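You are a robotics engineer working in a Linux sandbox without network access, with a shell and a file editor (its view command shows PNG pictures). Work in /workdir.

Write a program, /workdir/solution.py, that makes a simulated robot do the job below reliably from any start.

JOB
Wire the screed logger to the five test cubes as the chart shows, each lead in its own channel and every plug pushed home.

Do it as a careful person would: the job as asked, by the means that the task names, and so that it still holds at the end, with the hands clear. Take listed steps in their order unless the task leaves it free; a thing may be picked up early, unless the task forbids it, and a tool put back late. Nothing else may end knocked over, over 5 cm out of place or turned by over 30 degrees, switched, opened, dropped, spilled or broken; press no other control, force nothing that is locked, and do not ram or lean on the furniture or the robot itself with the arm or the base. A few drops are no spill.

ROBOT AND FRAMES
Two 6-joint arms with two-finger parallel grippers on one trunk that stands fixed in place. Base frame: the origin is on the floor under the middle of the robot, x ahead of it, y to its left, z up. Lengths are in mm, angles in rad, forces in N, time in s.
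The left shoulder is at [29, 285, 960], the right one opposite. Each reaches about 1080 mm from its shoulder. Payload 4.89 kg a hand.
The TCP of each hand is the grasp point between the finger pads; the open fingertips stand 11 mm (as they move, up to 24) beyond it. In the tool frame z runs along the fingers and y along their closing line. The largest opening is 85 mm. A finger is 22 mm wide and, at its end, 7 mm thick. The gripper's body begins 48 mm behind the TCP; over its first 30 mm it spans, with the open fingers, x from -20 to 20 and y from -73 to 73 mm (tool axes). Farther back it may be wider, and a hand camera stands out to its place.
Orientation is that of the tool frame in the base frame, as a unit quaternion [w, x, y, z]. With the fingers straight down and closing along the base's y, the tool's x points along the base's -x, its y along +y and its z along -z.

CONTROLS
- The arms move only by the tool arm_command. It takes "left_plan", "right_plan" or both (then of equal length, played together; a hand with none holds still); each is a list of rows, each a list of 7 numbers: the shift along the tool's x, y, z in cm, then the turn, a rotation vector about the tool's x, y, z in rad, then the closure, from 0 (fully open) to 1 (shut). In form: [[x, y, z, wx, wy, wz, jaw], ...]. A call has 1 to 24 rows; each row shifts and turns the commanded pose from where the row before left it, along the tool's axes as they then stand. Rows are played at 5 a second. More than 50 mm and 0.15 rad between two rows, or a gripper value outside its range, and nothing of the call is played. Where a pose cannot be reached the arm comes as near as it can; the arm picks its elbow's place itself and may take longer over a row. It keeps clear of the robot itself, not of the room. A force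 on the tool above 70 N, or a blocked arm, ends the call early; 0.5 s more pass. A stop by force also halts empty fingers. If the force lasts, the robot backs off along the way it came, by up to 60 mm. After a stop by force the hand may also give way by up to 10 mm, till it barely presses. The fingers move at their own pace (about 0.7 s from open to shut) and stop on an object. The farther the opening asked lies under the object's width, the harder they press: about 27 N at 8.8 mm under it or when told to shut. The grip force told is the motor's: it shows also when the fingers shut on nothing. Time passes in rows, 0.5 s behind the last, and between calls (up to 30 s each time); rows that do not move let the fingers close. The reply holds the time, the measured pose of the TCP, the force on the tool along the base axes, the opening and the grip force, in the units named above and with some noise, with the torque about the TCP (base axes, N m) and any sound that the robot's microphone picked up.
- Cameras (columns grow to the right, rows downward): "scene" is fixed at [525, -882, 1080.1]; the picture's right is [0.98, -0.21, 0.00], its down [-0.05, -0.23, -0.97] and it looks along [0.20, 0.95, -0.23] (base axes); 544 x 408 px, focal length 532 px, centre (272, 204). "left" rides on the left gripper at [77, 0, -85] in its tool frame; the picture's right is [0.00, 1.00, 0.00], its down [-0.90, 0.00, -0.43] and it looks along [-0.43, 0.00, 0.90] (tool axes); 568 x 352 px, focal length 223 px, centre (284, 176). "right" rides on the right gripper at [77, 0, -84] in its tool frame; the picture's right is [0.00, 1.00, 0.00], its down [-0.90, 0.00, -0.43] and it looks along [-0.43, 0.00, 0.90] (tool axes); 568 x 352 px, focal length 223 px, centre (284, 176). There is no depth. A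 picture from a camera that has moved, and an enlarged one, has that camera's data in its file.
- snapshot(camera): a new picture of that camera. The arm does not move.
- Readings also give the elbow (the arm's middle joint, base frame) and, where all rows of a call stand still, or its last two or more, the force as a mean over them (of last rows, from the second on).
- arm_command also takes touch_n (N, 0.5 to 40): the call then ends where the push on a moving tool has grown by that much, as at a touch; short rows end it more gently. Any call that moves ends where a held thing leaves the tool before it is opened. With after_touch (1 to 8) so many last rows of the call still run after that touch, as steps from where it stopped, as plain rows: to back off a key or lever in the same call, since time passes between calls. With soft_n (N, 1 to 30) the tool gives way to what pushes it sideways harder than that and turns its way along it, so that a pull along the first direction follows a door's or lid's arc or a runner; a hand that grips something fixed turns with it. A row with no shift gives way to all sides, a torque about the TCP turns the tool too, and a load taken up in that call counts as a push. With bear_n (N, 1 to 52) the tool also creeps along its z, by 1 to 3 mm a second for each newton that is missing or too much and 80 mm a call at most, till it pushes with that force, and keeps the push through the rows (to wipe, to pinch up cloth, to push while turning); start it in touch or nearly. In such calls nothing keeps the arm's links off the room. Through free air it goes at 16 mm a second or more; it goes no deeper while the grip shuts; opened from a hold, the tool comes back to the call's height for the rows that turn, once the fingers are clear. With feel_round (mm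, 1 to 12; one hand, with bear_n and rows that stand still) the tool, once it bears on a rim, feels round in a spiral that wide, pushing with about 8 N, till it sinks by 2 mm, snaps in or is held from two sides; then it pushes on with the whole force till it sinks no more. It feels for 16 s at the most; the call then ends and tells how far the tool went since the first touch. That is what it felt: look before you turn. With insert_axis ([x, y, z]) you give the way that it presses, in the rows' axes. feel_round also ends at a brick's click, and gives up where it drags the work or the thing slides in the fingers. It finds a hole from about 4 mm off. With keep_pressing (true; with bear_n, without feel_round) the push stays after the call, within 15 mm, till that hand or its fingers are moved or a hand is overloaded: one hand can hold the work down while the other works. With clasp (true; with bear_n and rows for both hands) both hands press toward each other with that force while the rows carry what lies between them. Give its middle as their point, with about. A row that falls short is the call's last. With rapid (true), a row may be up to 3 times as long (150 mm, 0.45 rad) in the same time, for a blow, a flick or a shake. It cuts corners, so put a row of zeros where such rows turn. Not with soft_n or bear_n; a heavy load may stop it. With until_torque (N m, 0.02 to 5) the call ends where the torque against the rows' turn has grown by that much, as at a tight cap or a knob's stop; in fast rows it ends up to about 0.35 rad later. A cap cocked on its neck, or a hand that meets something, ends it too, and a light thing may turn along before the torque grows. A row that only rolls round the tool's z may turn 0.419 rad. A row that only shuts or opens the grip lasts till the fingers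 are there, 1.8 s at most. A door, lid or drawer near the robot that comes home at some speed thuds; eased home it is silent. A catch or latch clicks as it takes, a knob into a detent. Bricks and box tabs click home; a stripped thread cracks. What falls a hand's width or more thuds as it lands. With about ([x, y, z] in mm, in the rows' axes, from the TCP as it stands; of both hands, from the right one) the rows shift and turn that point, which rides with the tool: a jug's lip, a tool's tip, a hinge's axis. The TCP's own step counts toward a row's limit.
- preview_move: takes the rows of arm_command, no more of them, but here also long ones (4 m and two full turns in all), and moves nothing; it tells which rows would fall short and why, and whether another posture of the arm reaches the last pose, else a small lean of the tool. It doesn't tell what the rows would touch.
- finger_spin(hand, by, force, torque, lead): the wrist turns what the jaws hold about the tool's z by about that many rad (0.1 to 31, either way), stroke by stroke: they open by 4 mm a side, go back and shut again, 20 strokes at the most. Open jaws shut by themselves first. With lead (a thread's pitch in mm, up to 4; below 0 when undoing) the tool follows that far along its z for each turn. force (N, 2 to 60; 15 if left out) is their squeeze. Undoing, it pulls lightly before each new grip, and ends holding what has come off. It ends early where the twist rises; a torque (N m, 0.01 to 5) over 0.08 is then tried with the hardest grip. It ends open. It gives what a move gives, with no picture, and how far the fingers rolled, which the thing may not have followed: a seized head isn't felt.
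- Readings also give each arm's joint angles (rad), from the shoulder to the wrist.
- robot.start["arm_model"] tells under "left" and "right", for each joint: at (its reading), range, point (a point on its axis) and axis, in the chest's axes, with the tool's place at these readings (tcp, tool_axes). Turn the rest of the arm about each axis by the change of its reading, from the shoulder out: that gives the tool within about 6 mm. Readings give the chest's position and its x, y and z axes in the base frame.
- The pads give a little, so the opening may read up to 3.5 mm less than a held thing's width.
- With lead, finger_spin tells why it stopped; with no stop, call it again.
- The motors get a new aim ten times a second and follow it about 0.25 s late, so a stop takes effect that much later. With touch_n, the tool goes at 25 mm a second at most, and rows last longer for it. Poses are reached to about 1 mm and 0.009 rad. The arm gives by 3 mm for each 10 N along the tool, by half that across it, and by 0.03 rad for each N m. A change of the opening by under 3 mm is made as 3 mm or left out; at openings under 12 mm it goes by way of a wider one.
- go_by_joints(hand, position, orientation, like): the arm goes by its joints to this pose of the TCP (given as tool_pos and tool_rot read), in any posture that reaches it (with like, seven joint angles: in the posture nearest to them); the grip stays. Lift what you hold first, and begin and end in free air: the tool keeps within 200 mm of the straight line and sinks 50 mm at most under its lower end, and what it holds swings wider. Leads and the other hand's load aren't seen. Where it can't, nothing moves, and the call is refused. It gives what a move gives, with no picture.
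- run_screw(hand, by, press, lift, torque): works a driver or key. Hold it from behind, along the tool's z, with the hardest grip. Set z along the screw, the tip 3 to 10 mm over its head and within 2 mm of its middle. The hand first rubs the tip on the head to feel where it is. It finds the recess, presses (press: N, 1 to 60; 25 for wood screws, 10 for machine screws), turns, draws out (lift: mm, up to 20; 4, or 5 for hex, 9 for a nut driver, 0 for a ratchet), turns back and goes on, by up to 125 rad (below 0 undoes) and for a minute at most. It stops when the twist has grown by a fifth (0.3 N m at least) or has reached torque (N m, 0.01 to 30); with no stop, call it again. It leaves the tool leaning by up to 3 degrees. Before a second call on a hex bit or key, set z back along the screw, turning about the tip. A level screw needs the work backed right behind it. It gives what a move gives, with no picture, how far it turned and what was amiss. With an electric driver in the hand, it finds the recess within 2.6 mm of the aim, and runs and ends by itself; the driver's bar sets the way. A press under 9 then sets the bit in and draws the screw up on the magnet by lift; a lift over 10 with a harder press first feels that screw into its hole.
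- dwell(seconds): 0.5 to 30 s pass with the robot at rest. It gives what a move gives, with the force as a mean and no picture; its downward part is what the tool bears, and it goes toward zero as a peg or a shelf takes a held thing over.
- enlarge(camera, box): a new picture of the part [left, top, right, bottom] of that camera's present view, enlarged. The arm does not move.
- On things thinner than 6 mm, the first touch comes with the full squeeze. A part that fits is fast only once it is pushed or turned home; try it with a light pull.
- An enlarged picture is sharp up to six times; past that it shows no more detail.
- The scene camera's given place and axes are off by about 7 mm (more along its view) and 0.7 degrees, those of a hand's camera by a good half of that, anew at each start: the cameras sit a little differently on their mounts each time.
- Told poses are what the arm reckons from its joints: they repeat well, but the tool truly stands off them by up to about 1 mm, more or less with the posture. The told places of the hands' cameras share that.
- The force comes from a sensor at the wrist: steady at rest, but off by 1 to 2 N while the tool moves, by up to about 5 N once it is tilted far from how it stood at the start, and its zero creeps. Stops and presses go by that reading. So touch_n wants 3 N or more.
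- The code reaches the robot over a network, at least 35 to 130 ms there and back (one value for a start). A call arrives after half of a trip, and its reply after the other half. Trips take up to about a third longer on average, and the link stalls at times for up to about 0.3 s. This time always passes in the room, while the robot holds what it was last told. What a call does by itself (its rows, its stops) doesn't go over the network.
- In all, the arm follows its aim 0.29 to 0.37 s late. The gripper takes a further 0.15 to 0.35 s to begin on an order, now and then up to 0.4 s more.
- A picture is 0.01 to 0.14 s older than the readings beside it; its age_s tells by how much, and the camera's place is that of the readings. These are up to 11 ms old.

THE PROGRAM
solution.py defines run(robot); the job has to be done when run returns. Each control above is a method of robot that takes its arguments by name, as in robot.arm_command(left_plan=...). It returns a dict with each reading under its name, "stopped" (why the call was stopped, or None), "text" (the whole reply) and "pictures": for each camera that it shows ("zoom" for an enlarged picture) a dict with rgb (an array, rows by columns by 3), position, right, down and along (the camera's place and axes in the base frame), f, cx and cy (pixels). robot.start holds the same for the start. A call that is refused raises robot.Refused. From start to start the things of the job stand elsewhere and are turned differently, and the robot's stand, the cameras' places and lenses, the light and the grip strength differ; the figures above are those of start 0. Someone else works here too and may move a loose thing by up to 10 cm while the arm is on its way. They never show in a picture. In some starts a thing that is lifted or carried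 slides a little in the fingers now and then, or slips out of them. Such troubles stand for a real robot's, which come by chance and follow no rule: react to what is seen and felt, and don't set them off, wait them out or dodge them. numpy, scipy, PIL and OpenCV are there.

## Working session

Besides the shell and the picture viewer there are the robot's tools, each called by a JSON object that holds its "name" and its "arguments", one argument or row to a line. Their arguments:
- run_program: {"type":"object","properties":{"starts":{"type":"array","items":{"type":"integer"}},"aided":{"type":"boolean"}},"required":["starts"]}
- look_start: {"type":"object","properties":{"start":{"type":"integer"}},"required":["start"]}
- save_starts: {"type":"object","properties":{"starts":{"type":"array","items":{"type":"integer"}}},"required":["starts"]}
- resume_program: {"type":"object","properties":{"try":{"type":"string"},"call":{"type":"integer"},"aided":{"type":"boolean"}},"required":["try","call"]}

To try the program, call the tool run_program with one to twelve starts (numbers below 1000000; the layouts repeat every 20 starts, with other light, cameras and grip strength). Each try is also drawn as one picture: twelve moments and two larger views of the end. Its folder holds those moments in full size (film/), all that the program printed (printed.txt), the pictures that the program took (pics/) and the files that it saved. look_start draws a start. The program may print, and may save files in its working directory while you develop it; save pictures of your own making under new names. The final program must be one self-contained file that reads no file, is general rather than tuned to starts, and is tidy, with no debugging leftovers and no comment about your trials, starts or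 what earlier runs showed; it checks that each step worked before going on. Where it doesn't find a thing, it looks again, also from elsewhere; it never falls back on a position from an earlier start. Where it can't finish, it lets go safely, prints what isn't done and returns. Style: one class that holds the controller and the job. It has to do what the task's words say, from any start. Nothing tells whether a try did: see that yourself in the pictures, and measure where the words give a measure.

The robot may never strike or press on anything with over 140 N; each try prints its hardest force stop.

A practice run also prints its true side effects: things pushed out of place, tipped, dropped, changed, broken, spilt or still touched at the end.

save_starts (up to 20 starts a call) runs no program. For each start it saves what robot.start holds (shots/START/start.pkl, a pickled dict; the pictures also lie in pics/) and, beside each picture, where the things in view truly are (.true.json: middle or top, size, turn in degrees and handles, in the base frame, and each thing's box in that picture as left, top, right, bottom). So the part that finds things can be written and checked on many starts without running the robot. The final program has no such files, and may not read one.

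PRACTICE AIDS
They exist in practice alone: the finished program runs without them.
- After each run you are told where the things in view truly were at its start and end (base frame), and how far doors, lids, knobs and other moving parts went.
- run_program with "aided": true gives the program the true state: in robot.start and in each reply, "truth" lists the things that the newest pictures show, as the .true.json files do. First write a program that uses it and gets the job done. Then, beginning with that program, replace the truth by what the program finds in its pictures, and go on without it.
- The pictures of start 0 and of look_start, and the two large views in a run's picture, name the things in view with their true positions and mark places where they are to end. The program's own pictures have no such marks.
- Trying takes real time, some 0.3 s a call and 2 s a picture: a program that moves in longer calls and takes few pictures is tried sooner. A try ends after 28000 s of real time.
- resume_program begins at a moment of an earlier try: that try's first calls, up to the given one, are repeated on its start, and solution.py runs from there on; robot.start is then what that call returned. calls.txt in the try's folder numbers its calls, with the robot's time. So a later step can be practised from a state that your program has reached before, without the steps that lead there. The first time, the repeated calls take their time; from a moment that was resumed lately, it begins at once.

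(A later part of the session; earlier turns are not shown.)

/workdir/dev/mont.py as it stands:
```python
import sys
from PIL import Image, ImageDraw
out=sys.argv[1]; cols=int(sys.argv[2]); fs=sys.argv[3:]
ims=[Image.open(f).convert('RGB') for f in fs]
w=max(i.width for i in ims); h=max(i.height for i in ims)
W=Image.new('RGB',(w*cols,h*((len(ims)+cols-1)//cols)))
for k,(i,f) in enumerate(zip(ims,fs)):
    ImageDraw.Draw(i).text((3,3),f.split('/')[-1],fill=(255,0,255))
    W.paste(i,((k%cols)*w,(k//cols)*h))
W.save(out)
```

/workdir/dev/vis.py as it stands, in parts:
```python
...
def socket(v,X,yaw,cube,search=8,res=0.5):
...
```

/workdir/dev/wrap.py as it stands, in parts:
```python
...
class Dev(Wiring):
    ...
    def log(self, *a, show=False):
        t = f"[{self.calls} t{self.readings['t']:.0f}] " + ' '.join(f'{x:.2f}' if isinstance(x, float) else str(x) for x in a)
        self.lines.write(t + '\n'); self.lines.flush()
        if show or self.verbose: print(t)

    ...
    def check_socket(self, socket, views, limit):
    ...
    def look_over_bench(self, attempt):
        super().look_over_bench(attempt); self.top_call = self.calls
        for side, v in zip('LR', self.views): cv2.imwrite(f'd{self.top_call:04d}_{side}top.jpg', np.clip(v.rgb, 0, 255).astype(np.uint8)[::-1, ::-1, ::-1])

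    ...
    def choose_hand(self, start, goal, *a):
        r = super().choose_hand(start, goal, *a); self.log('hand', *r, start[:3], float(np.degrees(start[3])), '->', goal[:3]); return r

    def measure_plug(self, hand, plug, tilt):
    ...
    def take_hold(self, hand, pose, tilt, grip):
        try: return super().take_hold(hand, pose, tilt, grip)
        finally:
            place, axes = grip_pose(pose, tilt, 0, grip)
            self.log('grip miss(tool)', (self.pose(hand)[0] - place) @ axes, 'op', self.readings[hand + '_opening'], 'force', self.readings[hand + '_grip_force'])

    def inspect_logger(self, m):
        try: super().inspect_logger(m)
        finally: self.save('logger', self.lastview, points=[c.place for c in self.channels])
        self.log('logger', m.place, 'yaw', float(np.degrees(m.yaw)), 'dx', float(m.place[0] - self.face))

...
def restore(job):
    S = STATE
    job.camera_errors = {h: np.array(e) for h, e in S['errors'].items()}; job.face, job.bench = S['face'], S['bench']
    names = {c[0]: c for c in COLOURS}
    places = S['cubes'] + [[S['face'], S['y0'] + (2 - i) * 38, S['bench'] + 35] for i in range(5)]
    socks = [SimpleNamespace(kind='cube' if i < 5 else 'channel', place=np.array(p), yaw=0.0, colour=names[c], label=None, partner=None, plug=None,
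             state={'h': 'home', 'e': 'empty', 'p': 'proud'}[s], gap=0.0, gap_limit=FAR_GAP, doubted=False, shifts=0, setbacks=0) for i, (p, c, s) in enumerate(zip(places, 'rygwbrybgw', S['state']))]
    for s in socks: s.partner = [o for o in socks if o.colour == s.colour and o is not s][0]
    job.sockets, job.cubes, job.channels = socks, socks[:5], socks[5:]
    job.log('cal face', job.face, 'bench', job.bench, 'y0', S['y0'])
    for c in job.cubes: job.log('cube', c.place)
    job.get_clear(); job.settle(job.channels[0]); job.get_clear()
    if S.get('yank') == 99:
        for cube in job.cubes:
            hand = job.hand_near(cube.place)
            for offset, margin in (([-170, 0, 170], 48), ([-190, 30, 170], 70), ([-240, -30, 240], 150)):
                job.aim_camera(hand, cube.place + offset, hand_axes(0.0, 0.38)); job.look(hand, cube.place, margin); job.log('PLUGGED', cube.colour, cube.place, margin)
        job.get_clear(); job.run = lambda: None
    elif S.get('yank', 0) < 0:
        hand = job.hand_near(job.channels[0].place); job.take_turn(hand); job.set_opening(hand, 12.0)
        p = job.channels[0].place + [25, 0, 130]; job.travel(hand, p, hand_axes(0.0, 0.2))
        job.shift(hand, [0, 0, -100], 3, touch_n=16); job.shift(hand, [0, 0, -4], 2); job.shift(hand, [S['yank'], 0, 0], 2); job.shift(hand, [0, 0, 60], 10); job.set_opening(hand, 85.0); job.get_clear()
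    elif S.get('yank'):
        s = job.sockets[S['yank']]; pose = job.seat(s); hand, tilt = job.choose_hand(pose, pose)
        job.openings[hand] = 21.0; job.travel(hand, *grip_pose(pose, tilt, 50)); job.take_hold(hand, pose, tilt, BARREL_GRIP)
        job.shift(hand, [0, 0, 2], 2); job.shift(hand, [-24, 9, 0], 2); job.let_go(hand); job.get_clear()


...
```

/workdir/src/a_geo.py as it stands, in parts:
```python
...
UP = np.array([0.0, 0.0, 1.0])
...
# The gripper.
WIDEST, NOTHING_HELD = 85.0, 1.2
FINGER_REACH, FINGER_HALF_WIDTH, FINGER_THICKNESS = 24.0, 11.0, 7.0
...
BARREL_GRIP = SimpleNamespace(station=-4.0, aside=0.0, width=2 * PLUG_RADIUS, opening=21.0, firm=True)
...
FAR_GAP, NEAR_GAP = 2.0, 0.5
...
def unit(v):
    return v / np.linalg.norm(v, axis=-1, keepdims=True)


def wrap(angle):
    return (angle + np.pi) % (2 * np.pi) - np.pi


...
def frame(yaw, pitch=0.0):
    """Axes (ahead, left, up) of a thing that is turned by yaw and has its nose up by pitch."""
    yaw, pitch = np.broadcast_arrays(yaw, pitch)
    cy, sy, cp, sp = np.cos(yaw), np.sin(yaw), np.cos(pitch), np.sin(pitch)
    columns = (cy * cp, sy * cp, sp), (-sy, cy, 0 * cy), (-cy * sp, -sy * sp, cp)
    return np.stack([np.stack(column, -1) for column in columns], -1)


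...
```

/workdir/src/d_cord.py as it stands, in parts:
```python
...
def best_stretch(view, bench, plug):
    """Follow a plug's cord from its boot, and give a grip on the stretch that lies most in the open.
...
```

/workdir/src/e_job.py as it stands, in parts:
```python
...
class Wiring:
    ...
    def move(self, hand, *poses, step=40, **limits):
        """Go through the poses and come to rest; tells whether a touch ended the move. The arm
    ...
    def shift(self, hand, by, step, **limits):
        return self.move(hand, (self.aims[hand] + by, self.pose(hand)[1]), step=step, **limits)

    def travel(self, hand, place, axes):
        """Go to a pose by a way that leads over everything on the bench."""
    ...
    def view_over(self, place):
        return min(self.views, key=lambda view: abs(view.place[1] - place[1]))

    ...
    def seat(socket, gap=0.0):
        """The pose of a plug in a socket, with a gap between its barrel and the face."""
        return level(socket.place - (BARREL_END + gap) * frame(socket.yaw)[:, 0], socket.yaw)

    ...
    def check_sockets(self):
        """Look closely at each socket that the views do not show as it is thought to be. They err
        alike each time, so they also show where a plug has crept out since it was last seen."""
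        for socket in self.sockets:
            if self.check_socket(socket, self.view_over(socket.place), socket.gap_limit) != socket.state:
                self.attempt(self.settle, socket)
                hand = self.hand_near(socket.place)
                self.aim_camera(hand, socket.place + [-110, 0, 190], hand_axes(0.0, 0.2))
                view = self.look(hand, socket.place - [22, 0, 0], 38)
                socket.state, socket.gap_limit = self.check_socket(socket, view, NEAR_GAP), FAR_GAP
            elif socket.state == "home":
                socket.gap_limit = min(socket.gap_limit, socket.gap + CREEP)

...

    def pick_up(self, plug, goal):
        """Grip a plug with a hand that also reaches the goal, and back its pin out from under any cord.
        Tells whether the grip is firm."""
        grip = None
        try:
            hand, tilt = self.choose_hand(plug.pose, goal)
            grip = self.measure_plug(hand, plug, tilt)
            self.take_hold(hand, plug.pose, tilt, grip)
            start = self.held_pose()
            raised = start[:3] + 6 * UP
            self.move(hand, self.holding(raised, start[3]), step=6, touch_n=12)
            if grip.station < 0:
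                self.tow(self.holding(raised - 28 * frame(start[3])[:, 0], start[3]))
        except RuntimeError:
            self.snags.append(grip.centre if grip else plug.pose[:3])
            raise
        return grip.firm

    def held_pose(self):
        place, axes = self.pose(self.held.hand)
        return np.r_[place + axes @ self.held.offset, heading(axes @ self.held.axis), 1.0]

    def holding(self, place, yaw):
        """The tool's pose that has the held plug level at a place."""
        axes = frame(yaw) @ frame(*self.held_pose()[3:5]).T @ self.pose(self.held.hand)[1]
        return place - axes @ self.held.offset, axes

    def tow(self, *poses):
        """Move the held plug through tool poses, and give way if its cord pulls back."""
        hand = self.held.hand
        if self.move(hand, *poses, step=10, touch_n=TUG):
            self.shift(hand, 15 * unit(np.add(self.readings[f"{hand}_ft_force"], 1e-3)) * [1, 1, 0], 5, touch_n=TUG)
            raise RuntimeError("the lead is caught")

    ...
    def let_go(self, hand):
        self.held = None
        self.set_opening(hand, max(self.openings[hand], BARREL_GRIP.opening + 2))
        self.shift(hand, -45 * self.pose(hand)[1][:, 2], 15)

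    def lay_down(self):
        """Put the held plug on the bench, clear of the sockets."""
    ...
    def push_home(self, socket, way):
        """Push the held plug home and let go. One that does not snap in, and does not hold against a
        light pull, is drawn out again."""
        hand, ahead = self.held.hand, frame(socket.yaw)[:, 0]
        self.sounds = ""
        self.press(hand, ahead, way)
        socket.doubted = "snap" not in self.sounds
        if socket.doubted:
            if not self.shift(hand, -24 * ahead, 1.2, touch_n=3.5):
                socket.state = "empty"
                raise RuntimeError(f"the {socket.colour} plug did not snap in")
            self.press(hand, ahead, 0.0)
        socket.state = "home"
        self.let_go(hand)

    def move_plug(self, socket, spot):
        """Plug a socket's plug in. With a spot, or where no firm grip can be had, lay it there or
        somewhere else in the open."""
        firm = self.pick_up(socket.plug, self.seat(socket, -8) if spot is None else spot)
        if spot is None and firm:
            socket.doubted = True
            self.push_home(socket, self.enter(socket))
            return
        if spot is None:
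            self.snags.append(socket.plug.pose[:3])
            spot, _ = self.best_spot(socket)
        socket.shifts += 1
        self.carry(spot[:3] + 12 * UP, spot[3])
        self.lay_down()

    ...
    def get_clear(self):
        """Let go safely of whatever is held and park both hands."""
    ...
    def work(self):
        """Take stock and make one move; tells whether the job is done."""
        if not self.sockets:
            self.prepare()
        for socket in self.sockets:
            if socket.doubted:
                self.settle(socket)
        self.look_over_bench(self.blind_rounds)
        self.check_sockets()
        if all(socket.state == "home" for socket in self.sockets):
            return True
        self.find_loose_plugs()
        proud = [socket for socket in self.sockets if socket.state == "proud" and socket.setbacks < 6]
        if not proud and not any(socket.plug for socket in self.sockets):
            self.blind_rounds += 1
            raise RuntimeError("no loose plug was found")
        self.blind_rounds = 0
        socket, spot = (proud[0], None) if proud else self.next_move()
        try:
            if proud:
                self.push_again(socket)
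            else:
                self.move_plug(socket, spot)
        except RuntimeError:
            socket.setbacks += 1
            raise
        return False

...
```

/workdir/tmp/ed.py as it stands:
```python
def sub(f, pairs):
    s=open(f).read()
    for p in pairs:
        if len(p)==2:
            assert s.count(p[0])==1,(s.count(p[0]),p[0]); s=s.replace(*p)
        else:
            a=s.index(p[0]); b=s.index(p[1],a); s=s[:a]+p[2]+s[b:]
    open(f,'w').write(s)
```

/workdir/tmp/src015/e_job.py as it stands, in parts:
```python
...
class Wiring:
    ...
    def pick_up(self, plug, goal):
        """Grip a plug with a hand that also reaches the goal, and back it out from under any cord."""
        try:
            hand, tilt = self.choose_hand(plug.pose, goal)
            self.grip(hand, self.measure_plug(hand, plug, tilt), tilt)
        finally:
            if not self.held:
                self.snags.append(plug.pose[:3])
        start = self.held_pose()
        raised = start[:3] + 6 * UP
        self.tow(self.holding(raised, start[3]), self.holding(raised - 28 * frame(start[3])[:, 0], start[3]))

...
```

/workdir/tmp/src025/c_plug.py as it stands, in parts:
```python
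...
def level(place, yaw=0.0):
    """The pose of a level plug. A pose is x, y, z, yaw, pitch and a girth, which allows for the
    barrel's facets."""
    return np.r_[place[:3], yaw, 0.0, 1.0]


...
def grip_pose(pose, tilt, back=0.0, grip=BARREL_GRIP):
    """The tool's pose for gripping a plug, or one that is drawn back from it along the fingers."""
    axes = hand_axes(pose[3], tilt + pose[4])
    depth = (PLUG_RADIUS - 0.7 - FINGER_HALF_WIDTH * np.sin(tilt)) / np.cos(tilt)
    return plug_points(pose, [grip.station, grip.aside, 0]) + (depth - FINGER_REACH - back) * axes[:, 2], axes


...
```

View /workdir/tmp/m.png

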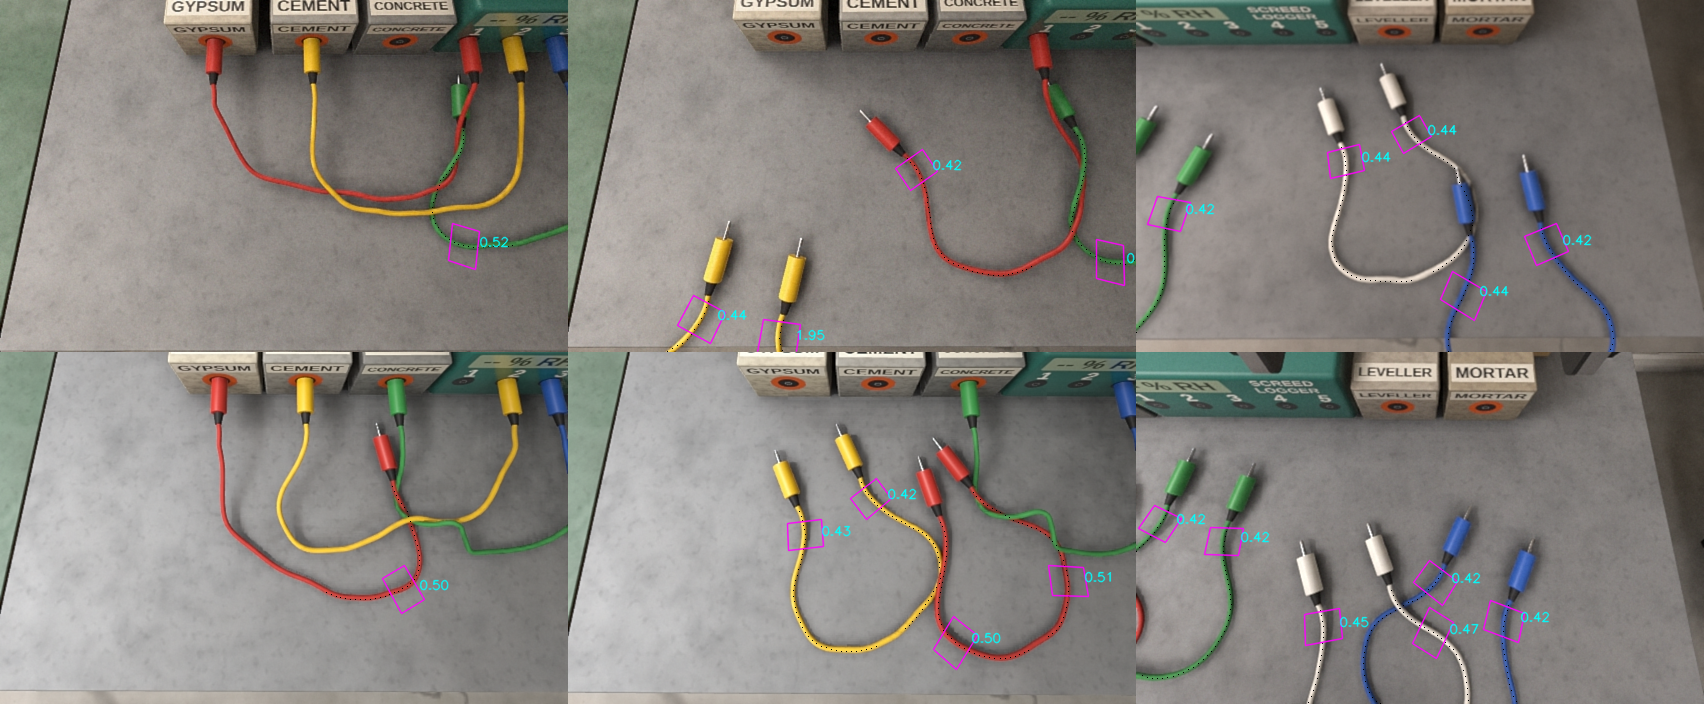

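```bash
cd /workdir/tmp && python - <<'P'
from ed import sub
sub('../src/e_job.py',[
('''                socket.state, socket.gap_limit = self.check_socket(socket, view, NEAR_GAP), FAR_GAP
''','''                socket.state = self.check_socket(socket, view, NEAR_GAP)
                socket.gap_limit = FAR_GAP if socket.state == "home" else -np.inf
'''),
('''        socket.state = "home"
        self.let_go(hand)''','''        socket.state, socket.gap_limit = "home", FAR_GAP
        self.let_go(hand)'''),
('    def pick_up(self, plug, goal):','    def held_pose(self):','''    def pick_up(self, hand, pose, tilt, grip):
        """Grip a plug, raise it a little and back its pin out from under any cord."""
        self.take_hold(hand, pose, tilt, grip)
        start = self.held_pose()
        raised = start[:3] + 6 * UP
        self.move(hand, self.holding(raised, start[3]), step=6, touch_n=12)
        if grip.station < 0:
            self.tow(self.holding(raised - 28 * frame(start[3])[:, 0], start[3]))

    def drag_out(self, socket, grip):
        """Draw a socket's plug some way along by its cord, if that promises more than the grip on the
        plug and there is bench enough behind it. Tells whether that was done."""
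        plug = socket.plug
        stretch = best_stretch(self.view_over(plug.pose), self.bench, plug)
        if stretch.cost + 0.15 * socket.shifts > grip.cost or plug.pose[0] < self.face - 170:
            return False
        socket.shifts += 1
        way = unit(unit((stretch.pose - plug.pose)[:3] * [1, 1, 0]) - frame(stretch.pose[3])[:, 0])
        pose = level(stretch.pose, wrap(2 * stretch.pose[3]) / 2)
        hand, tilt = self.choose_hand(pose, pose)
        self.openings[hand] = stretch.opening
        self.travel(hand, *grip_pose(pose, tilt, 50, stretch))
        self.take_hold(hand, pose, tilt, stretch)
        self.tow(*(self.holding(pose[:3] + 6 * UP + length * way, pose[3]) for length in (0, 55)))
        self.lay_down()
        return True

'''),
('''        firm = self.pick_up(socket.plug, self.seat(socket, -8) if spot is None else spot)
        if spot is None and firm:
''','''        plug, grip = socket.plug, None
        try:
            hand, tilt = self.choose_hand(plug.pose, self.seat(socket, -8) if spot is None else spot)
            grip = self.measure_plug(hand, plug, tilt)
            if self.drag_out(socket, grip):
                return
            self.pick_up(hand, plug.pose, tilt, grip)
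        except RuntimeError:
            self.snags.append(grip.centre if grip else plug.pose[:3])
            raise
        if spot is None and grip.firm:
'''),
('''            self.snags.append(socket.plug.pose[:3])
            spot, _''','''            self.snags.append(plug.pose[:3])
            spot, _'''),
('''        """Take stock and make one move; tells whether the job is done."""''',
 '''        """Take stock and make one move; tells whether the job is done. A plug that stands only a
        little proud waits till the last, as its cord may be tugged again."""'''),
('''        proud = [socket for socket in self.sockets if socket.state == "proud" and socket.setbacks < 6]
        if not proud and not any(socket.plug for socket in self.sockets):
''','''        loose = any(socket.plug for socket in self.sockets)
        proud = [socket for socket in self.sockets
                 if socket.state == "proud" and (not loose or socket.gap > 4 and socket.setbacks < 6)]
        if not proud and not loose:
'''),
('''(proud[0], None) if proud''','''(min(proud, key=lambda socket: socket.setbacks), None) if proud'''),
])
s=open('../dev/wrap.py').read()
s=s.replace("    def inspect_logger(self, m):","""    def drag_out(self, socket, grip):
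        g = best_stretch(self.view_over(socket.plug.pose), self.bench, socket.plug); n = socket.shifts
        try: return super().drag_out(socket, grip)
        finally:
            if socket.shifts > n: self.log('DRAG', g.pose[:2], float(np.degrees(g.pose[3])), float(g.cost)); self.events.append('DRAG')

    def inspect_logger(self, m):""")
open('../dev/wrap.py','w').write(s)
P
cd .. && dev/build.sh quiet 025_start216 429
```

```text
{'face': 887.97, 'bench': 739.61, 'y0': 59.68, 'cubes': [[888.8, 358.6, 774.0], [888.0, 273.4, 774.2], [887.6, 195.5, 774.5], [887.7, -76.3, 775.0], [888.0, -154.6, 775.0]], 'errors': {'left': [-1.8568, -2.8454, 5.3208, -0.0042, 0.0062, 0.0029], 'right': [0.5333, -2.6362, -4.028, -0.0003, 0.0064, 0.0014]}, 'state': 'hhehhhhhhh', 'yank': 0}
1630 lines
```

{"name": "resume_program", "arguments": {
  "try": "025_start216",
  "call": 429
}}

```text
start 216: the program ran to its end; ended at 967 s after 99 calls; force stops 0; side effects: none; picture: runs/028_start216/film.png
truly, at the start (base frame, mm): red lead middle [734.0, 211.0, 744.0]; red plug middle [812.0, 278.0, 747.0], turned -67.0 degrees; red plug middle [835.0, 223.0, 747.0], turned -67.0 degrees; yellow lead middle [611.0, 398.0, 729.0]; yellow plug middle [711.0, 406.0, 747.0], turned -102.0 degrees; yellow plug middle [698.0, 346.0, 747.0], turned -102.0 degrees; blue lead middle [655.0, -179.0, 741.0]; blue plug middle [748.0, -133.0, 747.0], turned -81.0 degrees; blue plug middle [757.0, -192.0, 747.0], turned -81.0 degrees; green lead middle [701.0, 163.0, 743.0]; green plug middle [804.0, 149.0, 747.0], turned -113.0 degrees; green plug middle [779.0, 95.0, 747.0], turned -114.0 degrees; white lead middle [740.0, -83.0, 743.0]; white plug middle [819.0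, -18.0, 747.0], turned -67.0 degrees; white plug middle [843.0, -73.0, 747.0], turned -67.0 degrees; gypsum cube middle [919.0, 359.0, 775.0], turned -86.0 degrees
truly, at the end (base frame, mm): red lead middle [787.0, 248.0, 755.0]; red plug middle [876.0, 359.0, 775.0], turned -90.0 degrees; red plug middle [876.0, 136.0, 775.0], turned -90.0 degrees; yellow lead middle [782.0, 187.0, 755.0]; yellow plug middle [876.0, 274.0, 775.0], turned -90.0 degrees; yellow plug middle [876.0, 98.0, 775.0], turned -90.0 degrees; blue lead middle [785.0, -45.0, 760.0]; blue plug middle [876.0, 60.0, 775.0], turned -90.0 degrees; blue plug middle [876.0, -154.0, 775.0], turned -90.0 degrees; green lead middle [781.0, 104.0, 754.0]; green plug middle [876.0, 196.0, 775.0], turned -90.0 degrees; green plug middle [876.0, 22.0, 775.0], turned -90.0 degrees; white lead middle [780.0, -47.0, 756.0]; white plug middle [876.0, -16.0, 775.0], turned -90.0 degrees; white plug middle [876.0, -76.0, 775.0], turned -90.0 degrees; dark stain pot middle [713.0, 665.0, 763.0], turned -90.0 degrees
[97 t967] END hhhhhhhhhh gL @-34 DRAG gL @12 gL
```

```bash
cd /workdir && grep -A16 -m1 "\] plug " runs/028_start216/log.txt | cut -c1-150; python dev/mont.py tmp/m.png 4 runs/028_start216/d*Ltop.jpg; dev/build.sh quiet 025_start219 566;  sed -n 564,567p runs/025_start219/calls.txt
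```

```text
[18 t813] plug green [838.4 138.2 749.8] [-9.6 -6.8] 1.00 met 0.73 clutter 0.66 grip (-34, 0.0, 13.0) true None
   19 t816.9 left n=13 {} pos [560.6, 420.1, 1019.9] F [0.3, -0.8, 0.6] op 21.1  
[20 t817] hand left 0.24 [721.8 154.5 746.6] 70.62 -> [721.8 154.5 746.6]
   21 t820.5 left n=14 {} pos [716.6, 139.1, 814.9] F [-0.2, -0.5, 1.3] op 15.1  
   22 t822.7 left n=5 {'touch_n': 5} pos [718.8, 146.5, 783.8] F [-0.4, -0.2, 1.3] op 15.1  
   23 t823.8 left n=2 {} pos [719.6, 146.3, 782.0] F [-0.2, -0.2, 1.2] op 15.1  
   24 t827.2 left n=14 {'touch_n': 3.5} pos [720.4, 150.3, 765.9] F [-0.3, -0.1, 1.8] op 15.1 stopped in row 14 (left hand): the force on the tool cha
   25 t828.3 left n=2 {} pos [720.6, 150.4, 766.7] F [0.2, -0.5, 1.3] op 15.1  
   26 t829.8 left n=2 {} pos [720.6, 150.4, 766.7] F [-0.1, -0.3, 1.2] op 1.9  
[26 t830] grip miss(tool) [-0.6 -0.2 -0.3] op 1.90 force 33.20
   27 t833.2 left n=8 {'touch_n': 4.5} pos [673.4, 121.7, 772.7] F [1.3, -0.1, 0.5] op 1.9  
   28 t834.8 left n=5 {'touch_n': 3.5} pos [673.7, 121.8, 766.4] F [0.6, -0.2, 1.8] op 1.9 stopped in row 5 (left hand): the force on the tool changed
   29 t836.3 left n=2 {} pos [673.7, 121.8, 766.4] F [0.2, -0.6, 0.8] op 23.3  
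   30 t838.0 left n=5 {} pos [670.0, 111.8, 810.3] F [0.5, -0.2, -0.1] op 23.3  
[30 t838] DRAG [721.8 154.5] 70.62 0.51
   31 t841.5 left n=14 {} pos [560.0, 419.8, 1020.5] F [0.4, -0.9, 0.2] op 23.3  
   32 t844.0 left n=9 {} pos [828.6, 299.4, 979.8] F [-0.7, -0.2, 0.7] op 23.3  
{'face': 838.03, 'bench': 739.03, 'y0': -39.52, 'cubes': [[838.5, 248.7, 774.2], [837.7, 174.3, 774.3], [837.7, 96.3, 774.2], [838.5, -176.3, 773.9], [838.7, -254.1, 773.8]], 'errors': {'left': [-0.6617, 0.0027, -2.3133, -0.0011, -0.0039, -0.0065], 'right': [-0.6683, 2.7498, 10.9141, -0.0085, 0.0025, -0.0093]}, 'state': 'hhhhhehhhh', 'yank': 0}
1630 lines
564 989.7 s arm_command
565 989.8 s enlarge
566 992.2 s arm_command
567 993.0 s preview_move
```

View /workdir/tmp/m.png

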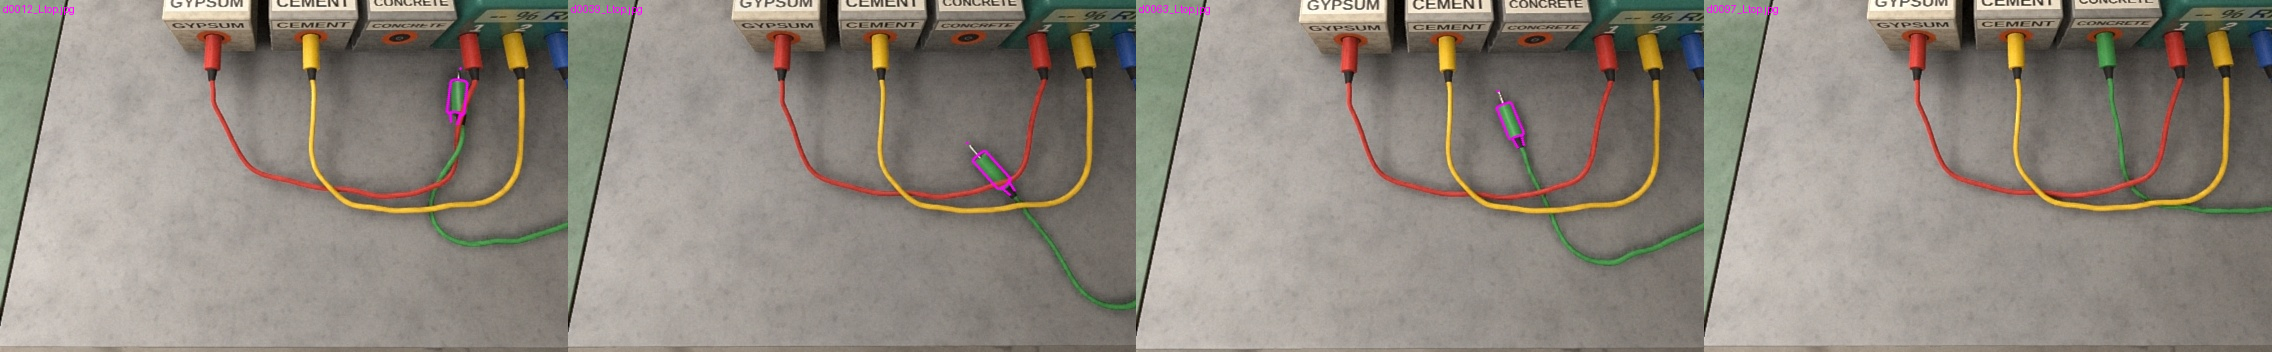

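{"name": "resume_program", "arguments": {
  "try": "025_start219",
  "call": 566
}}

```text
start 219: the program ran to its end; ended at 1168 s after 100 calls; force stops 0; side effects: none; picture: runs/029_start219/film.png
truly, at the start (base frame, mm): red lead middle [658.0, 91.0, 744.0]; red plug middle [753.0, 131.0, 747.0], turned -84.0 degrees; red plug middle [759.0, 70.0, 747.0], turned -84.0 degrees; yellow lead middle [683.0, 186.0, 743.0]; yellow plug middle [760.0, 254.0, 747.0], turned -66.0 degrees; yellow plug middle [785.0, 199.0, 747.0], turned -65.0 degrees; blue lead middle [629.0, -214.0, 742.0]; blue plug middle [731.0, -230.0, 747.0], turned -116.0 degrees; blue plug middle [704.0, -283.0, 747.0], turned -116.0 degrees; green lead middle [678.0, 16.0, 744.0]; green plug middle [780.0, 20.0, 747.0], turned -104.0 degrees; green plug middle [767.0, -38.0, 747.0], turned -105.0 degrees; white lead middle [617.0, -172.0, 743.0]; white plug middle [700.0, -105.0, 747.0], turned -69.0 degrees; white plug middle [715.0, -162.0, 747.0], turned -67.0 degrees; gypsum cube middle [873.0, 252.0, 775.0], turned -90.0 degrees
truly, at the end (base frame, mm): red lead middle [737.0, 139.0, 754.0]; red plug middle [826.0, 248.0, 775.0], turned -89.0 degrees; red plug middle [826.0, 36.0, 775.0], turned -90.0 degrees; yellow lead middle [731.0, 96.0, 762.0]; yellow plug middle [826.0, 174.0, 775.0], turned -90.0 degrees; yellow plug middle [826.0, -2.0, 775.0], turned -90.0 degrees; blue lead middle [735.0, -146.0, 760.0]; blue plug middle [826.0, -41.0, 775.0], turned -89.0 degrees; blue plug middle [826.0, -254.0, 775.0], turned -90.0 degrees; green lead middle [736.0, 9.0, 758.0]; green plug middle [825.0, 95.0, 775.0], turned -89.0 degrees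; green plug middle [826.0, -78.0, 775.0], turned -90.0 degrees; white lead middle [730.0, -147.0, 756.0]; white plug middle [826.0, -116.0, 775.0], turned -90.0 degrees; white plug middle [826.0, -176.0, 775.0], turned -90.0 degrees; dark stain pot middle [663.0, 565.0, 763.0], turned -90.0 degrees
[98 t1168] END hhhhhhhhhh rR @-34 DRAG rR @19 rR
```

```bash
cd /workdir && grep -h -oE "F \[[^]]*\] op -?[0-4]\.[0-9]" runs/0*/log.txt | awk '{print $NF}' | sort -n | uniq -c | tr '\n' ' '
```

```text
      4 0.0       4 1.9       9 2.3       1 2.4       4 2.8      26 2.9       4 3.0      33 3.1      20 3.2       6 3.3       2 3.5      22 3.6       2 4.4       2 4.8 
```

```bash
cd /workdir && sed -i 's/WIDEST, NOTHING_HELD = 85.0, 1.2/WIDEST, NOTHING_HELD = 85.0, 0.8/' src/a_geo.py && python - <<'P'
s=open('dev/wrap.py').read()
s=s.replace("    elif S.get('yank', 0) < 0:","""    elif S.get('yank') == 50:
        job.look_over_bench(0); job.check_sockets()
        for s in (job.sockets[3], job.sockets[7]):
            pose = job.seat(s); hand, tilt = job.choose_hand(pose, pose)
            job.openings[hand] = 21.0; job.travel(hand, *grip_pose(pose, tilt, 50)); job.take_hold(hand, pose, tilt, BARREL_GRIP)
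            job.shift(hand, [0, 0, 2], 2); job.shift(hand, [-4, 0, 0], 1); job.let_go(hand); job.get_clear()
    elif S.get('yank', 0) < 0:""")
open('dev/wrap.py','w').write(s)
P
grep -E "\] state" runs/025_start218/log.txt | tail -2 | cut -c1-60; tail -1 runs/025_start218/calls.txt; grep -E "\] state" runs/025_start216/log.txt | tail -2 | cut -c1-60; dev/build.sh quiet 025_start219 566 50
```

```text
[386 t708] state eehhhhhhhh r1.00/0.00/63 y1.00/0.00/90
[422 t777] state hehhhhhhhh y1.00/0.00/90
458 846.4 s arm_command
[922 t1660] state hhehhhhhhh g0.71/0.76/-30
[941 t1693] state hhehhhhhhh g0.72/0.60/-33
{'face': 838.03, 'bench': 739.03, 'y0': -39.52, 'cubes': [[838.5, 248.7, 774.2], [837.7, 174.3, 774.3], [837.7, 96.3, 774.2], [838.5, -176.3, 773.9], [838.7, -254.1, 773.8]], 'errors': {'left': [-0.6617, 0.0027, -2.3133, -0.0011, -0.0039, -0.0065], 'right': [-0.6683, 2.7498, 10.9141, -0.0085, 0.0025, -0.0093]}, 'state': 'hhhhhehhhh', 'yank': 50}
1636 lines
```

{"name": "resume_program", "arguments": {
  "try": "025_start219",
  "call": 566
}}

```text
start 219: the program ran to its end; ended at 1288 s after 171 calls; force stops 0; side effects: none; picture: runs/030_start219/film.png
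truly, at the start (base frame, mm): red lead middle [658.0, 91.0, 744.0]; red plug middle [753.0, 131.0, 747.0], turned -84.0 degrees; red plug middle [759.0, 70.0, 747.0], turned -84.0 degrees; yellow lead middle [683.0, 186.0, 743.0]; yellow plug middle [760.0, 254.0, 747.0], turned -66.0 degrees; yellow plug middle [785.0, 199.0, 747.0], turned -65.0 degrees; blue lead middle [629.0, -214.0, 742.0]; blue plug middle [731.0, -230.0, 747.0], turned -116.0 degrees; blue plug middle [704.0, -283.0, 747.0], turned -116.0 degrees; green lead middle [678.0, 16.0, 744.0]; green plug middle [780.0, 20.0, 747.0], turned -104.0 degrees; green plug middle [767.0, -38.0, 747.0], turned -105.0 degrees; white lead middle [617.0, -172.0, 743.0]; white plug middle [700.0, -105.0, 747.0], turned -69.0 degrees; white plug middle [715.0, -162.0, 747.0], turned -67.0 degrees; gypsum cube middle [873.0, 252.0, 775.0], turned -90.0 degrees
truly, at the end (base frame, mm): red lead middle [737.0, 140.0, 753.0]; red plug middle [826.0, 248.0, 775.0], turned -89.0 degrees; red plug middle [826.0, 36.0, 775.0], turned -91.0 degrees; yellow lead middle [735.0, 99.0, 763.0]; yellow plug middle [826.0, 174.0, 775.0], turned -90.0 degrees; yellow plug middle [825.0, -2.0, 775.0], turned -91.0 degrees; blue lead middle [734.0, -146.0, 760.0]; blue plug middle [824.0, -40.0, 775.0], turned -90.0 degrees; blue plug middle [826.0, -254.0, 775.0], turned -90.0 degrees; green lead middle [733.0, 13.0, 755.0]; green plug middle [825.0, 95.0, 775.0], turned -89.0 degrees; green plug middle [824.0, -78.0, 775.0], turned -91.0 degrees; white lead middle [729.0, -146.0, 756.0]; white plug middle [824.0, -116.0, 775.0], turned -91.0 degrees; white plug middle [826.0, -177.0, 775.0], turned -90.0 degrees;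 dark stain pot middle [663.0, 565.0, 763.0], turned -90.0 degrees
[169 t1288] END hhhhhhhhhh sockp sockh sockp sockh rR @-34 DRAG rR @12 !push it aside.! rR @19 rR
```

```bash
cd /workdir && grep -E "SOCKET|logger|\] cube|n=[0-9]+ \{\}.*op 1[34]\." runs/030_start219/log.txt | cut -c1-120 | head -30; grep -E "^ +socket" runs/030_start219/log.txt | awk '{printf "%s:%s:%s  ", substr($2,1,1), substr($3,1,1), $NF; if (NR%10==0) print ""}'; python dev/mont.py tmp/m.png 4 runs/030_start219/d*sock.jpg
```

```text
[0 t992] cube [838.5 248.7 774.2]
[0 t992] cube [837.7 174.3 774.3]
[0 t992] cube [837.7  96.3 774.2]
[0 t992] cube [ 838.5 -176.3  773.9]
[0 t992] cube [ 838.7 -254.1  773.8]
[3 t997] logger [838.  -39.5 774. ] yaw 0.00 dx 0.00
   18 t1024.2 right n=2 {} pos [815.6, -176.1, 791.5] F [1.0, -0.6, 0.3] op 13.7  
   19 t1025.5 right n=3 {} pos [815.7, -176.2, 791.7] F [1.7, -0.2, -4.1] op 13.7  
   20 t1027.5 right n=6 {} pos [811.4, -176.5, 792.4] F [1.6, 0.5, -4.6] op 13.7  
   29 t1045.8 right n=2 {} pos [814.3, -40.0, 791.3] F [1.1, -1.2, -0.1] op 14.0  
   30 t1047.1 right n=3 {} pos [814.1, -40.1, 791.4] F [2.3, 0.0, -4.8] op 14.0  
   31 t1049.0 right n=6 {} pos [812.0, -40.3, 791.5] F [7.4, -0.9, -6.0] op 14.0  
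[42 t1069] SOCKET far white home -> proud 0.64 0.84 3.47
[45 t1073] cube [ 835.4 -176.5  773.9] yaw 0.04 dx -2.59
[52 t1086] cube [ 839.1 -176.4  773.9] yaw 0.15 dx 1.10
[55 t1089] SOCKET near white home -> home 0.98 0.89 -0.60
[55 t1089] SOCKET far yellow home -> proud 0.80 0.69 0.28
[58 t1092] logger [836.4 -39.6 774. ] yaw 0.00 dx -1.67
[61 t1094] SOCKET near yellow home -> home 0.97 0.78 -1.74
   120 t1197.3 left n=2 {} pos [746.7, 66.4, 765.8] F [0.0, -0.4, 0.8] op 14.0  
   145 t1243.0 left n=2 {} pos [750.3, 62.1, 767.1] F [-0.4, 0.5, -1.7] op 14.0  
   153 t1259.0 left n=3 {} pos [795.9, 35.9, 786.8] F [-0.5, 0.0, -2.5] op 14.0  
   154 t1260.3 left n=3 {} pos [795.7, 35.7, 794.3] F [-0.6, 0.4, -2.8] op 14.0  
   158 t1268.1 left n=2 {} pos [813.9, 35.8, 794.6] F [-6.8, 2.1, -2.1] op 14.0  
r:h:1.0  y:h:-0.8  g:h:-0.7  w:h:-0.7  b:h:-0.7  r:e:-1.0  y:h:-1.5  b:h:-0.8  g:h:-0.9  w:h:-0.9  
r:h:0.8  y:h:-0.8  g:h:-0.7  w:p:3.5  w:h:-0.6  b:h:-0.7  r:e:15.5  y:p:0.3  y:h:-1.7  b:h:-0.4  
g:h:-0.8  w:h:-0.5  r:h:1.0  y:h:-0.6  g:h:-0.5  w:h:-0.1  b:h:-0.7  r:e:14.0  y:h:-1.3  b:h:-0.3  
g:h:-0.7  w:h:-0.5  r:h:0.7  y:h:-0.9  g:h:-0.9  w:h:-0.1  b:h:-0.7  r:e:13.7  y:h:-1.5  b:h:-0.3  
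g:h:-0.8  w:h:-0.6  r:h:0.9  y:h:-0.8  g:h:-1.0  w:h:-0.2  b:h:-0.8  r:e:14.0  y:h:-1.5  b:h:-0.4  
g:h:-0.7  w:h:-0.6  r:h:1.0  y:h:-0.8  g:h:-0.9  w:h:-0.4  b:h:-1.0  r:h:-3.0  y:h:-2.5  b:h:-1.1  
g:h:-1.2  w:h:-0.6  
```

View /workdir/tmp/m.png

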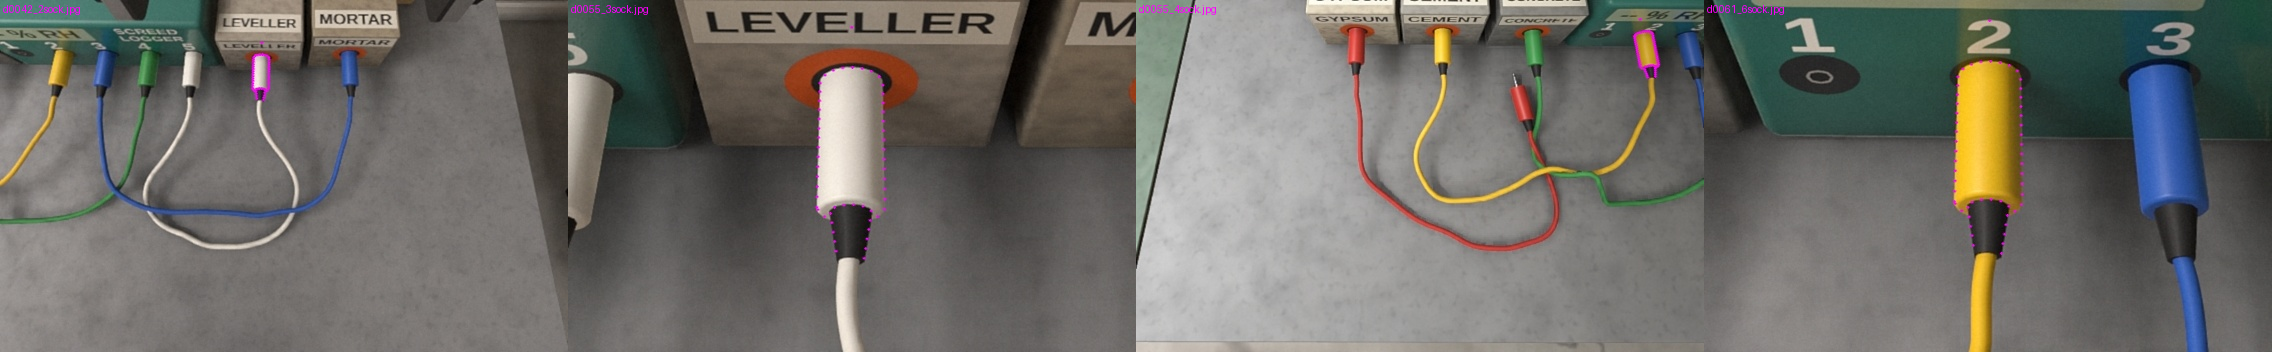

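```bash
cd /workdir && python - <<'P'
s=open('dev/wrap.py').read()
s=s.replace("    elif S.get('yank') == 50:","""    elif S.get('yank') == 51:
        for s in (job.sockets[1], job.sockets[8]): s.state, s.gap_limit = 'proud', -np.inf
    elif S.get('yank') == 50:""")
open('dev/wrap.py','w').write(s)
P
dev/build.sh quiet 025_start219 566 51 | tail -1
```

```text
1638 lines
```

{"name": "resume_program", "arguments": {
  "try": "025_start219",
  "call": 566
}}

```text
start 219: the program ran to its end; ended at 1275 s after 163 calls; force stops 0; side effects: none; picture: runs/031_start219/film.png
truly, at the start (base frame, mm): red lead middle [658.0, 91.0, 744.0]; red plug middle [753.0, 131.0, 747.0], turned -84.0 degrees; red plug middle [759.0, 70.0, 747.0], turned -84.0 degrees; yellow lead middle [683.0, 186.0, 743.0]; yellow plug middle [760.0, 254.0, 747.0], turned -66.0 degrees; yellow plug middle [785.0, 199.0, 747.0], turned -65.0 degrees; blue lead middle [629.0, -214.0, 742.0]; blue plug middle [731.0, -230.0, 747.0], turned -116.0 degrees; blue plug middle [704.0, -283.0, 747.0], turned -116.0 degrees; green lead middle [678.0, 16.0, 744.0]; green plug middle [780.0, 20.0, 747.0], turned -104.0 degrees; green plug middle [767.0, -38.0, 747.0], turned -105.0 degrees; white lead middle [617.0, -172.0, 743.0]; white plug middle [700.0, -105.0, 747.0], turned -69.0 degrees; white plug middle [715.0, -162.0, 747.0], turned -67.0 degrees; gypsum cube middle [873.0, 252.0, 775.0], turned -90.0 degrees
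truly, at the end (base frame, mm): red lead middle [737.0, 139.0, 754.0]; red plug middle [826.0, 248.0, 775.0], turned -89.0 degrees; red plug middle [826.0, 36.0, 775.0], turned -90.0 degrees; yellow lead middle [730.0, 94.0, 763.0]; yellow plug middle [826.0, 174.0, 775.0], turned -90.0 degrees; yellow plug middle [826.0, -2.0, 775.0], turned -90.0 degrees; blue lead middle [735.0, -146.0, 761.0]; blue plug middle [826.0, -41.0, 775.0], turned -89.0 degrees; blue plug middle [826.0, -254.0, 775.0], turned -90.0 degrees; green lead middle [738.0, 9.0, 760.0]; green plug middle [825.0, 95.0, 775.0], turned -89.0 degrees; green plug middle [826.0, -78.0, 775.0], turned -90.0 degrees; white lead middle [730.0, -147.0, 757.0]; white plug middle [826.0, -116.0, 775.0], turned -90.0 degrees; white plug middle [826.0, -176.0, 775.0], turned -90.0 degrees; dark stain pot middle [663.0, 565.0, 763.0], turned -90.0 degrees
[161 t1275] END hhhhhhhhhh rR @-34 DRAG rR @19 rR againyL NOSNAP-FAST againgR NOSNAP-FAST
```

```bash
cd /workdir && cp -r src tmp/src031 && dev/build.sh quiet && awk 'length>120{print FILENAME": "FNR}' src/*.py; sed -n 148,250p src/b_sock.py
```

```text
1638 lines
def chart_bars(view):
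    """The two ends of each coloured bar of the chart, as pixels: the reader's left one first."""
    rgb, choices = balanced(view), []
    for colour in COLOURS[:4]:
        _, labels, stats, _ = cv2.connectedComponentsWithStats((tint(rgb, colour) > 0.5).astype(np.uint8))
        bars = []
        for label in np.argsort(-stats[1:, cv2.CC_STAT_AREA])[:6] + 1:
            pixels = np.argwhere(labels == label)[:, ::-1].astype(float)
            if len(pixels) < 30:
                continue
            spreads, directions = np.linalg.eigh(np.cov(pixels.T))
            if spreads[1] > 25 * spreads[0]:
                half = directions[:, 1] * np.sqrt(3 * spreads[1])
                ends = [pixels.mean(axis=0) - half, pixels.mean(axis=0) + half]
                bars.append(sorted(ends, key=lambda end: -ray(view, end)[1]))
        choices.append(bars)

    def disorder(bars):
        bars = np.array(bars)
        along = bars[:, 1] - bars[:, 0]
        length = np.linalg.norm(along, axis=1).mean()
        return (along.std(axis=0).sum() + (bars.mean(axis=1) @ unit(along[0])).std()) / length

    best = min(itertools.product(*choices), key=disorder, default=None)
    return dict(zip(COLOURS, np.array(best))) if best and disorder(best) < 0.3 else None


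def word_shape(grey, least):
    """The dark lettering in a crop, scaled to a fixed box, and its width over its height."""
    paper = cv2.morphologyEx(grey, cv2.MORPH_CLOSE, np.ones((len(grey) // 2,) * 2))
    ink = 1 - grey / np.maximum(paper, 1)
    stats = cv2.connectedComponentsWithStats((ink > 0.5 * np.percentile(ink, 98)).astype(np.uint8))[2]
    left, top, width, height = stats[1:, :4].T
    letters = (height > least) & (top > 0) & (top + height < len(grey))
    letters &= (left > 0) & (left + width < grey.shape[1])
    if not letters.any():
        return None
    letters &= np.abs(height - np.median(height[letters])) < 0.3 * height.clip(max=np.median(height[letters]))
    if not letters.any():
        return None
    box = ink[top[letters].min():(top + height)[letters].max(), left[letters].min():(left + width)[letters].max()]
    shape = blur(cv2.resize(box, (120, 20), interpolation=cv2.INTER_AREA), 1.0)
    return unit((shape - shape.mean()).ravel()), box.shape[1] / box.shape[0]


def read_chart(view):
    """The chart's rows from the top down, each as a colour and the shape of its cube's name.
    The white bar is known by its outline."""
    bars = chart_bars(view)
    if bars is None:
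        return None
    order = sorted(bars, key=lambda colour: -ray(view, bars[colour].mean(axis=0))[2])
    ends = np.array([bars[colour] for colour in order]).reshape(-1, 2)
    length, pitch, best = 240, 64, None
    for gap in range(5):
        flat = np.array([(x, (row + 1) * pitch) for row in range(5) if row != gap for x in (0, length)], float)
        warp = cv2.findHomography(flat, ends)[0]
        misfit = np.abs(cv2.perspectiveTransform(flat[None], warp)[0] - ends).max()
        if misfit > 0.03 * np.linalg.norm(ends[1] - ends[0]):
            continue
        sheet = cv2.warpPerspective(view.rgb.mean(axis=-1), warp, (int(2.15 * length), 6 * pitch),
                                    flags=cv2.INTER_LINEAR | cv2.WARP_INVERSE_MAP)
        middle = (gap + 1) * pitch
        profile = np.percentile(sheet[middle - 16:middle + 17, 10:length - 10], 75, axis=1)
        outline = (profile[13:20].min() - max(profile[:13].min(), profile[20:].min())) / (profile.max() + 1)
        if outline > (best[0] if best else 0.12):
            best = outline, gap, sheet
    if best is None:
        return None
    _, gap, sheet = best
    order.insert(gap, "white")
    words = [word_shape(sheet[row * pitch + 24:row * pitch + 94, length + 6:], 12) for row in range(5)]
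    return list(zip(order, words)) if all(words) else None


def read_label(view, socket, yaw):
    grid = face_grid(socket, yaw, span(-33, 33, 0.25), -span(-32, -17, 0.25))
    return word_shape(pick(view.rgb, project(view, grid)).mean(axis=-1), 14)


def cubes_near(view, socket, reach):
    """The socket's place, the turn and the label of each cube within reach of a place, the nearest first."""
    steps = np.arange(-(reach // 30), reach // 30 + 1) * 30.0
    for shift in sorted(lattice(steps, steps, [0.0]), key=np.linalg.norm):
        point, score = match_socket(view, socket + shift, 0.0, "arch", 23)
        if score > 0.8:
            place = at_height(view, project(view, point), socket[2])
            yaw = face_yaw(view, place)
            label = read_label(view, place, yaw)
            if label:
                yield place, yaw, label


def match_words(names, labels):
    """Which label goes with each name, or None where that is in doubt."""
    scores = np.array([[name[0] @ label[0] for label in labels] for name in names])
    totals = sorted((scores[range(5), order].sum(), order) for order in itertools.permutations(range(5)))
    order = totals[-1][1]
    return order if totals[-1][0] - totals[-2][0] > 0.2 and scores[range(5), order].min() > 0.5 else None
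```

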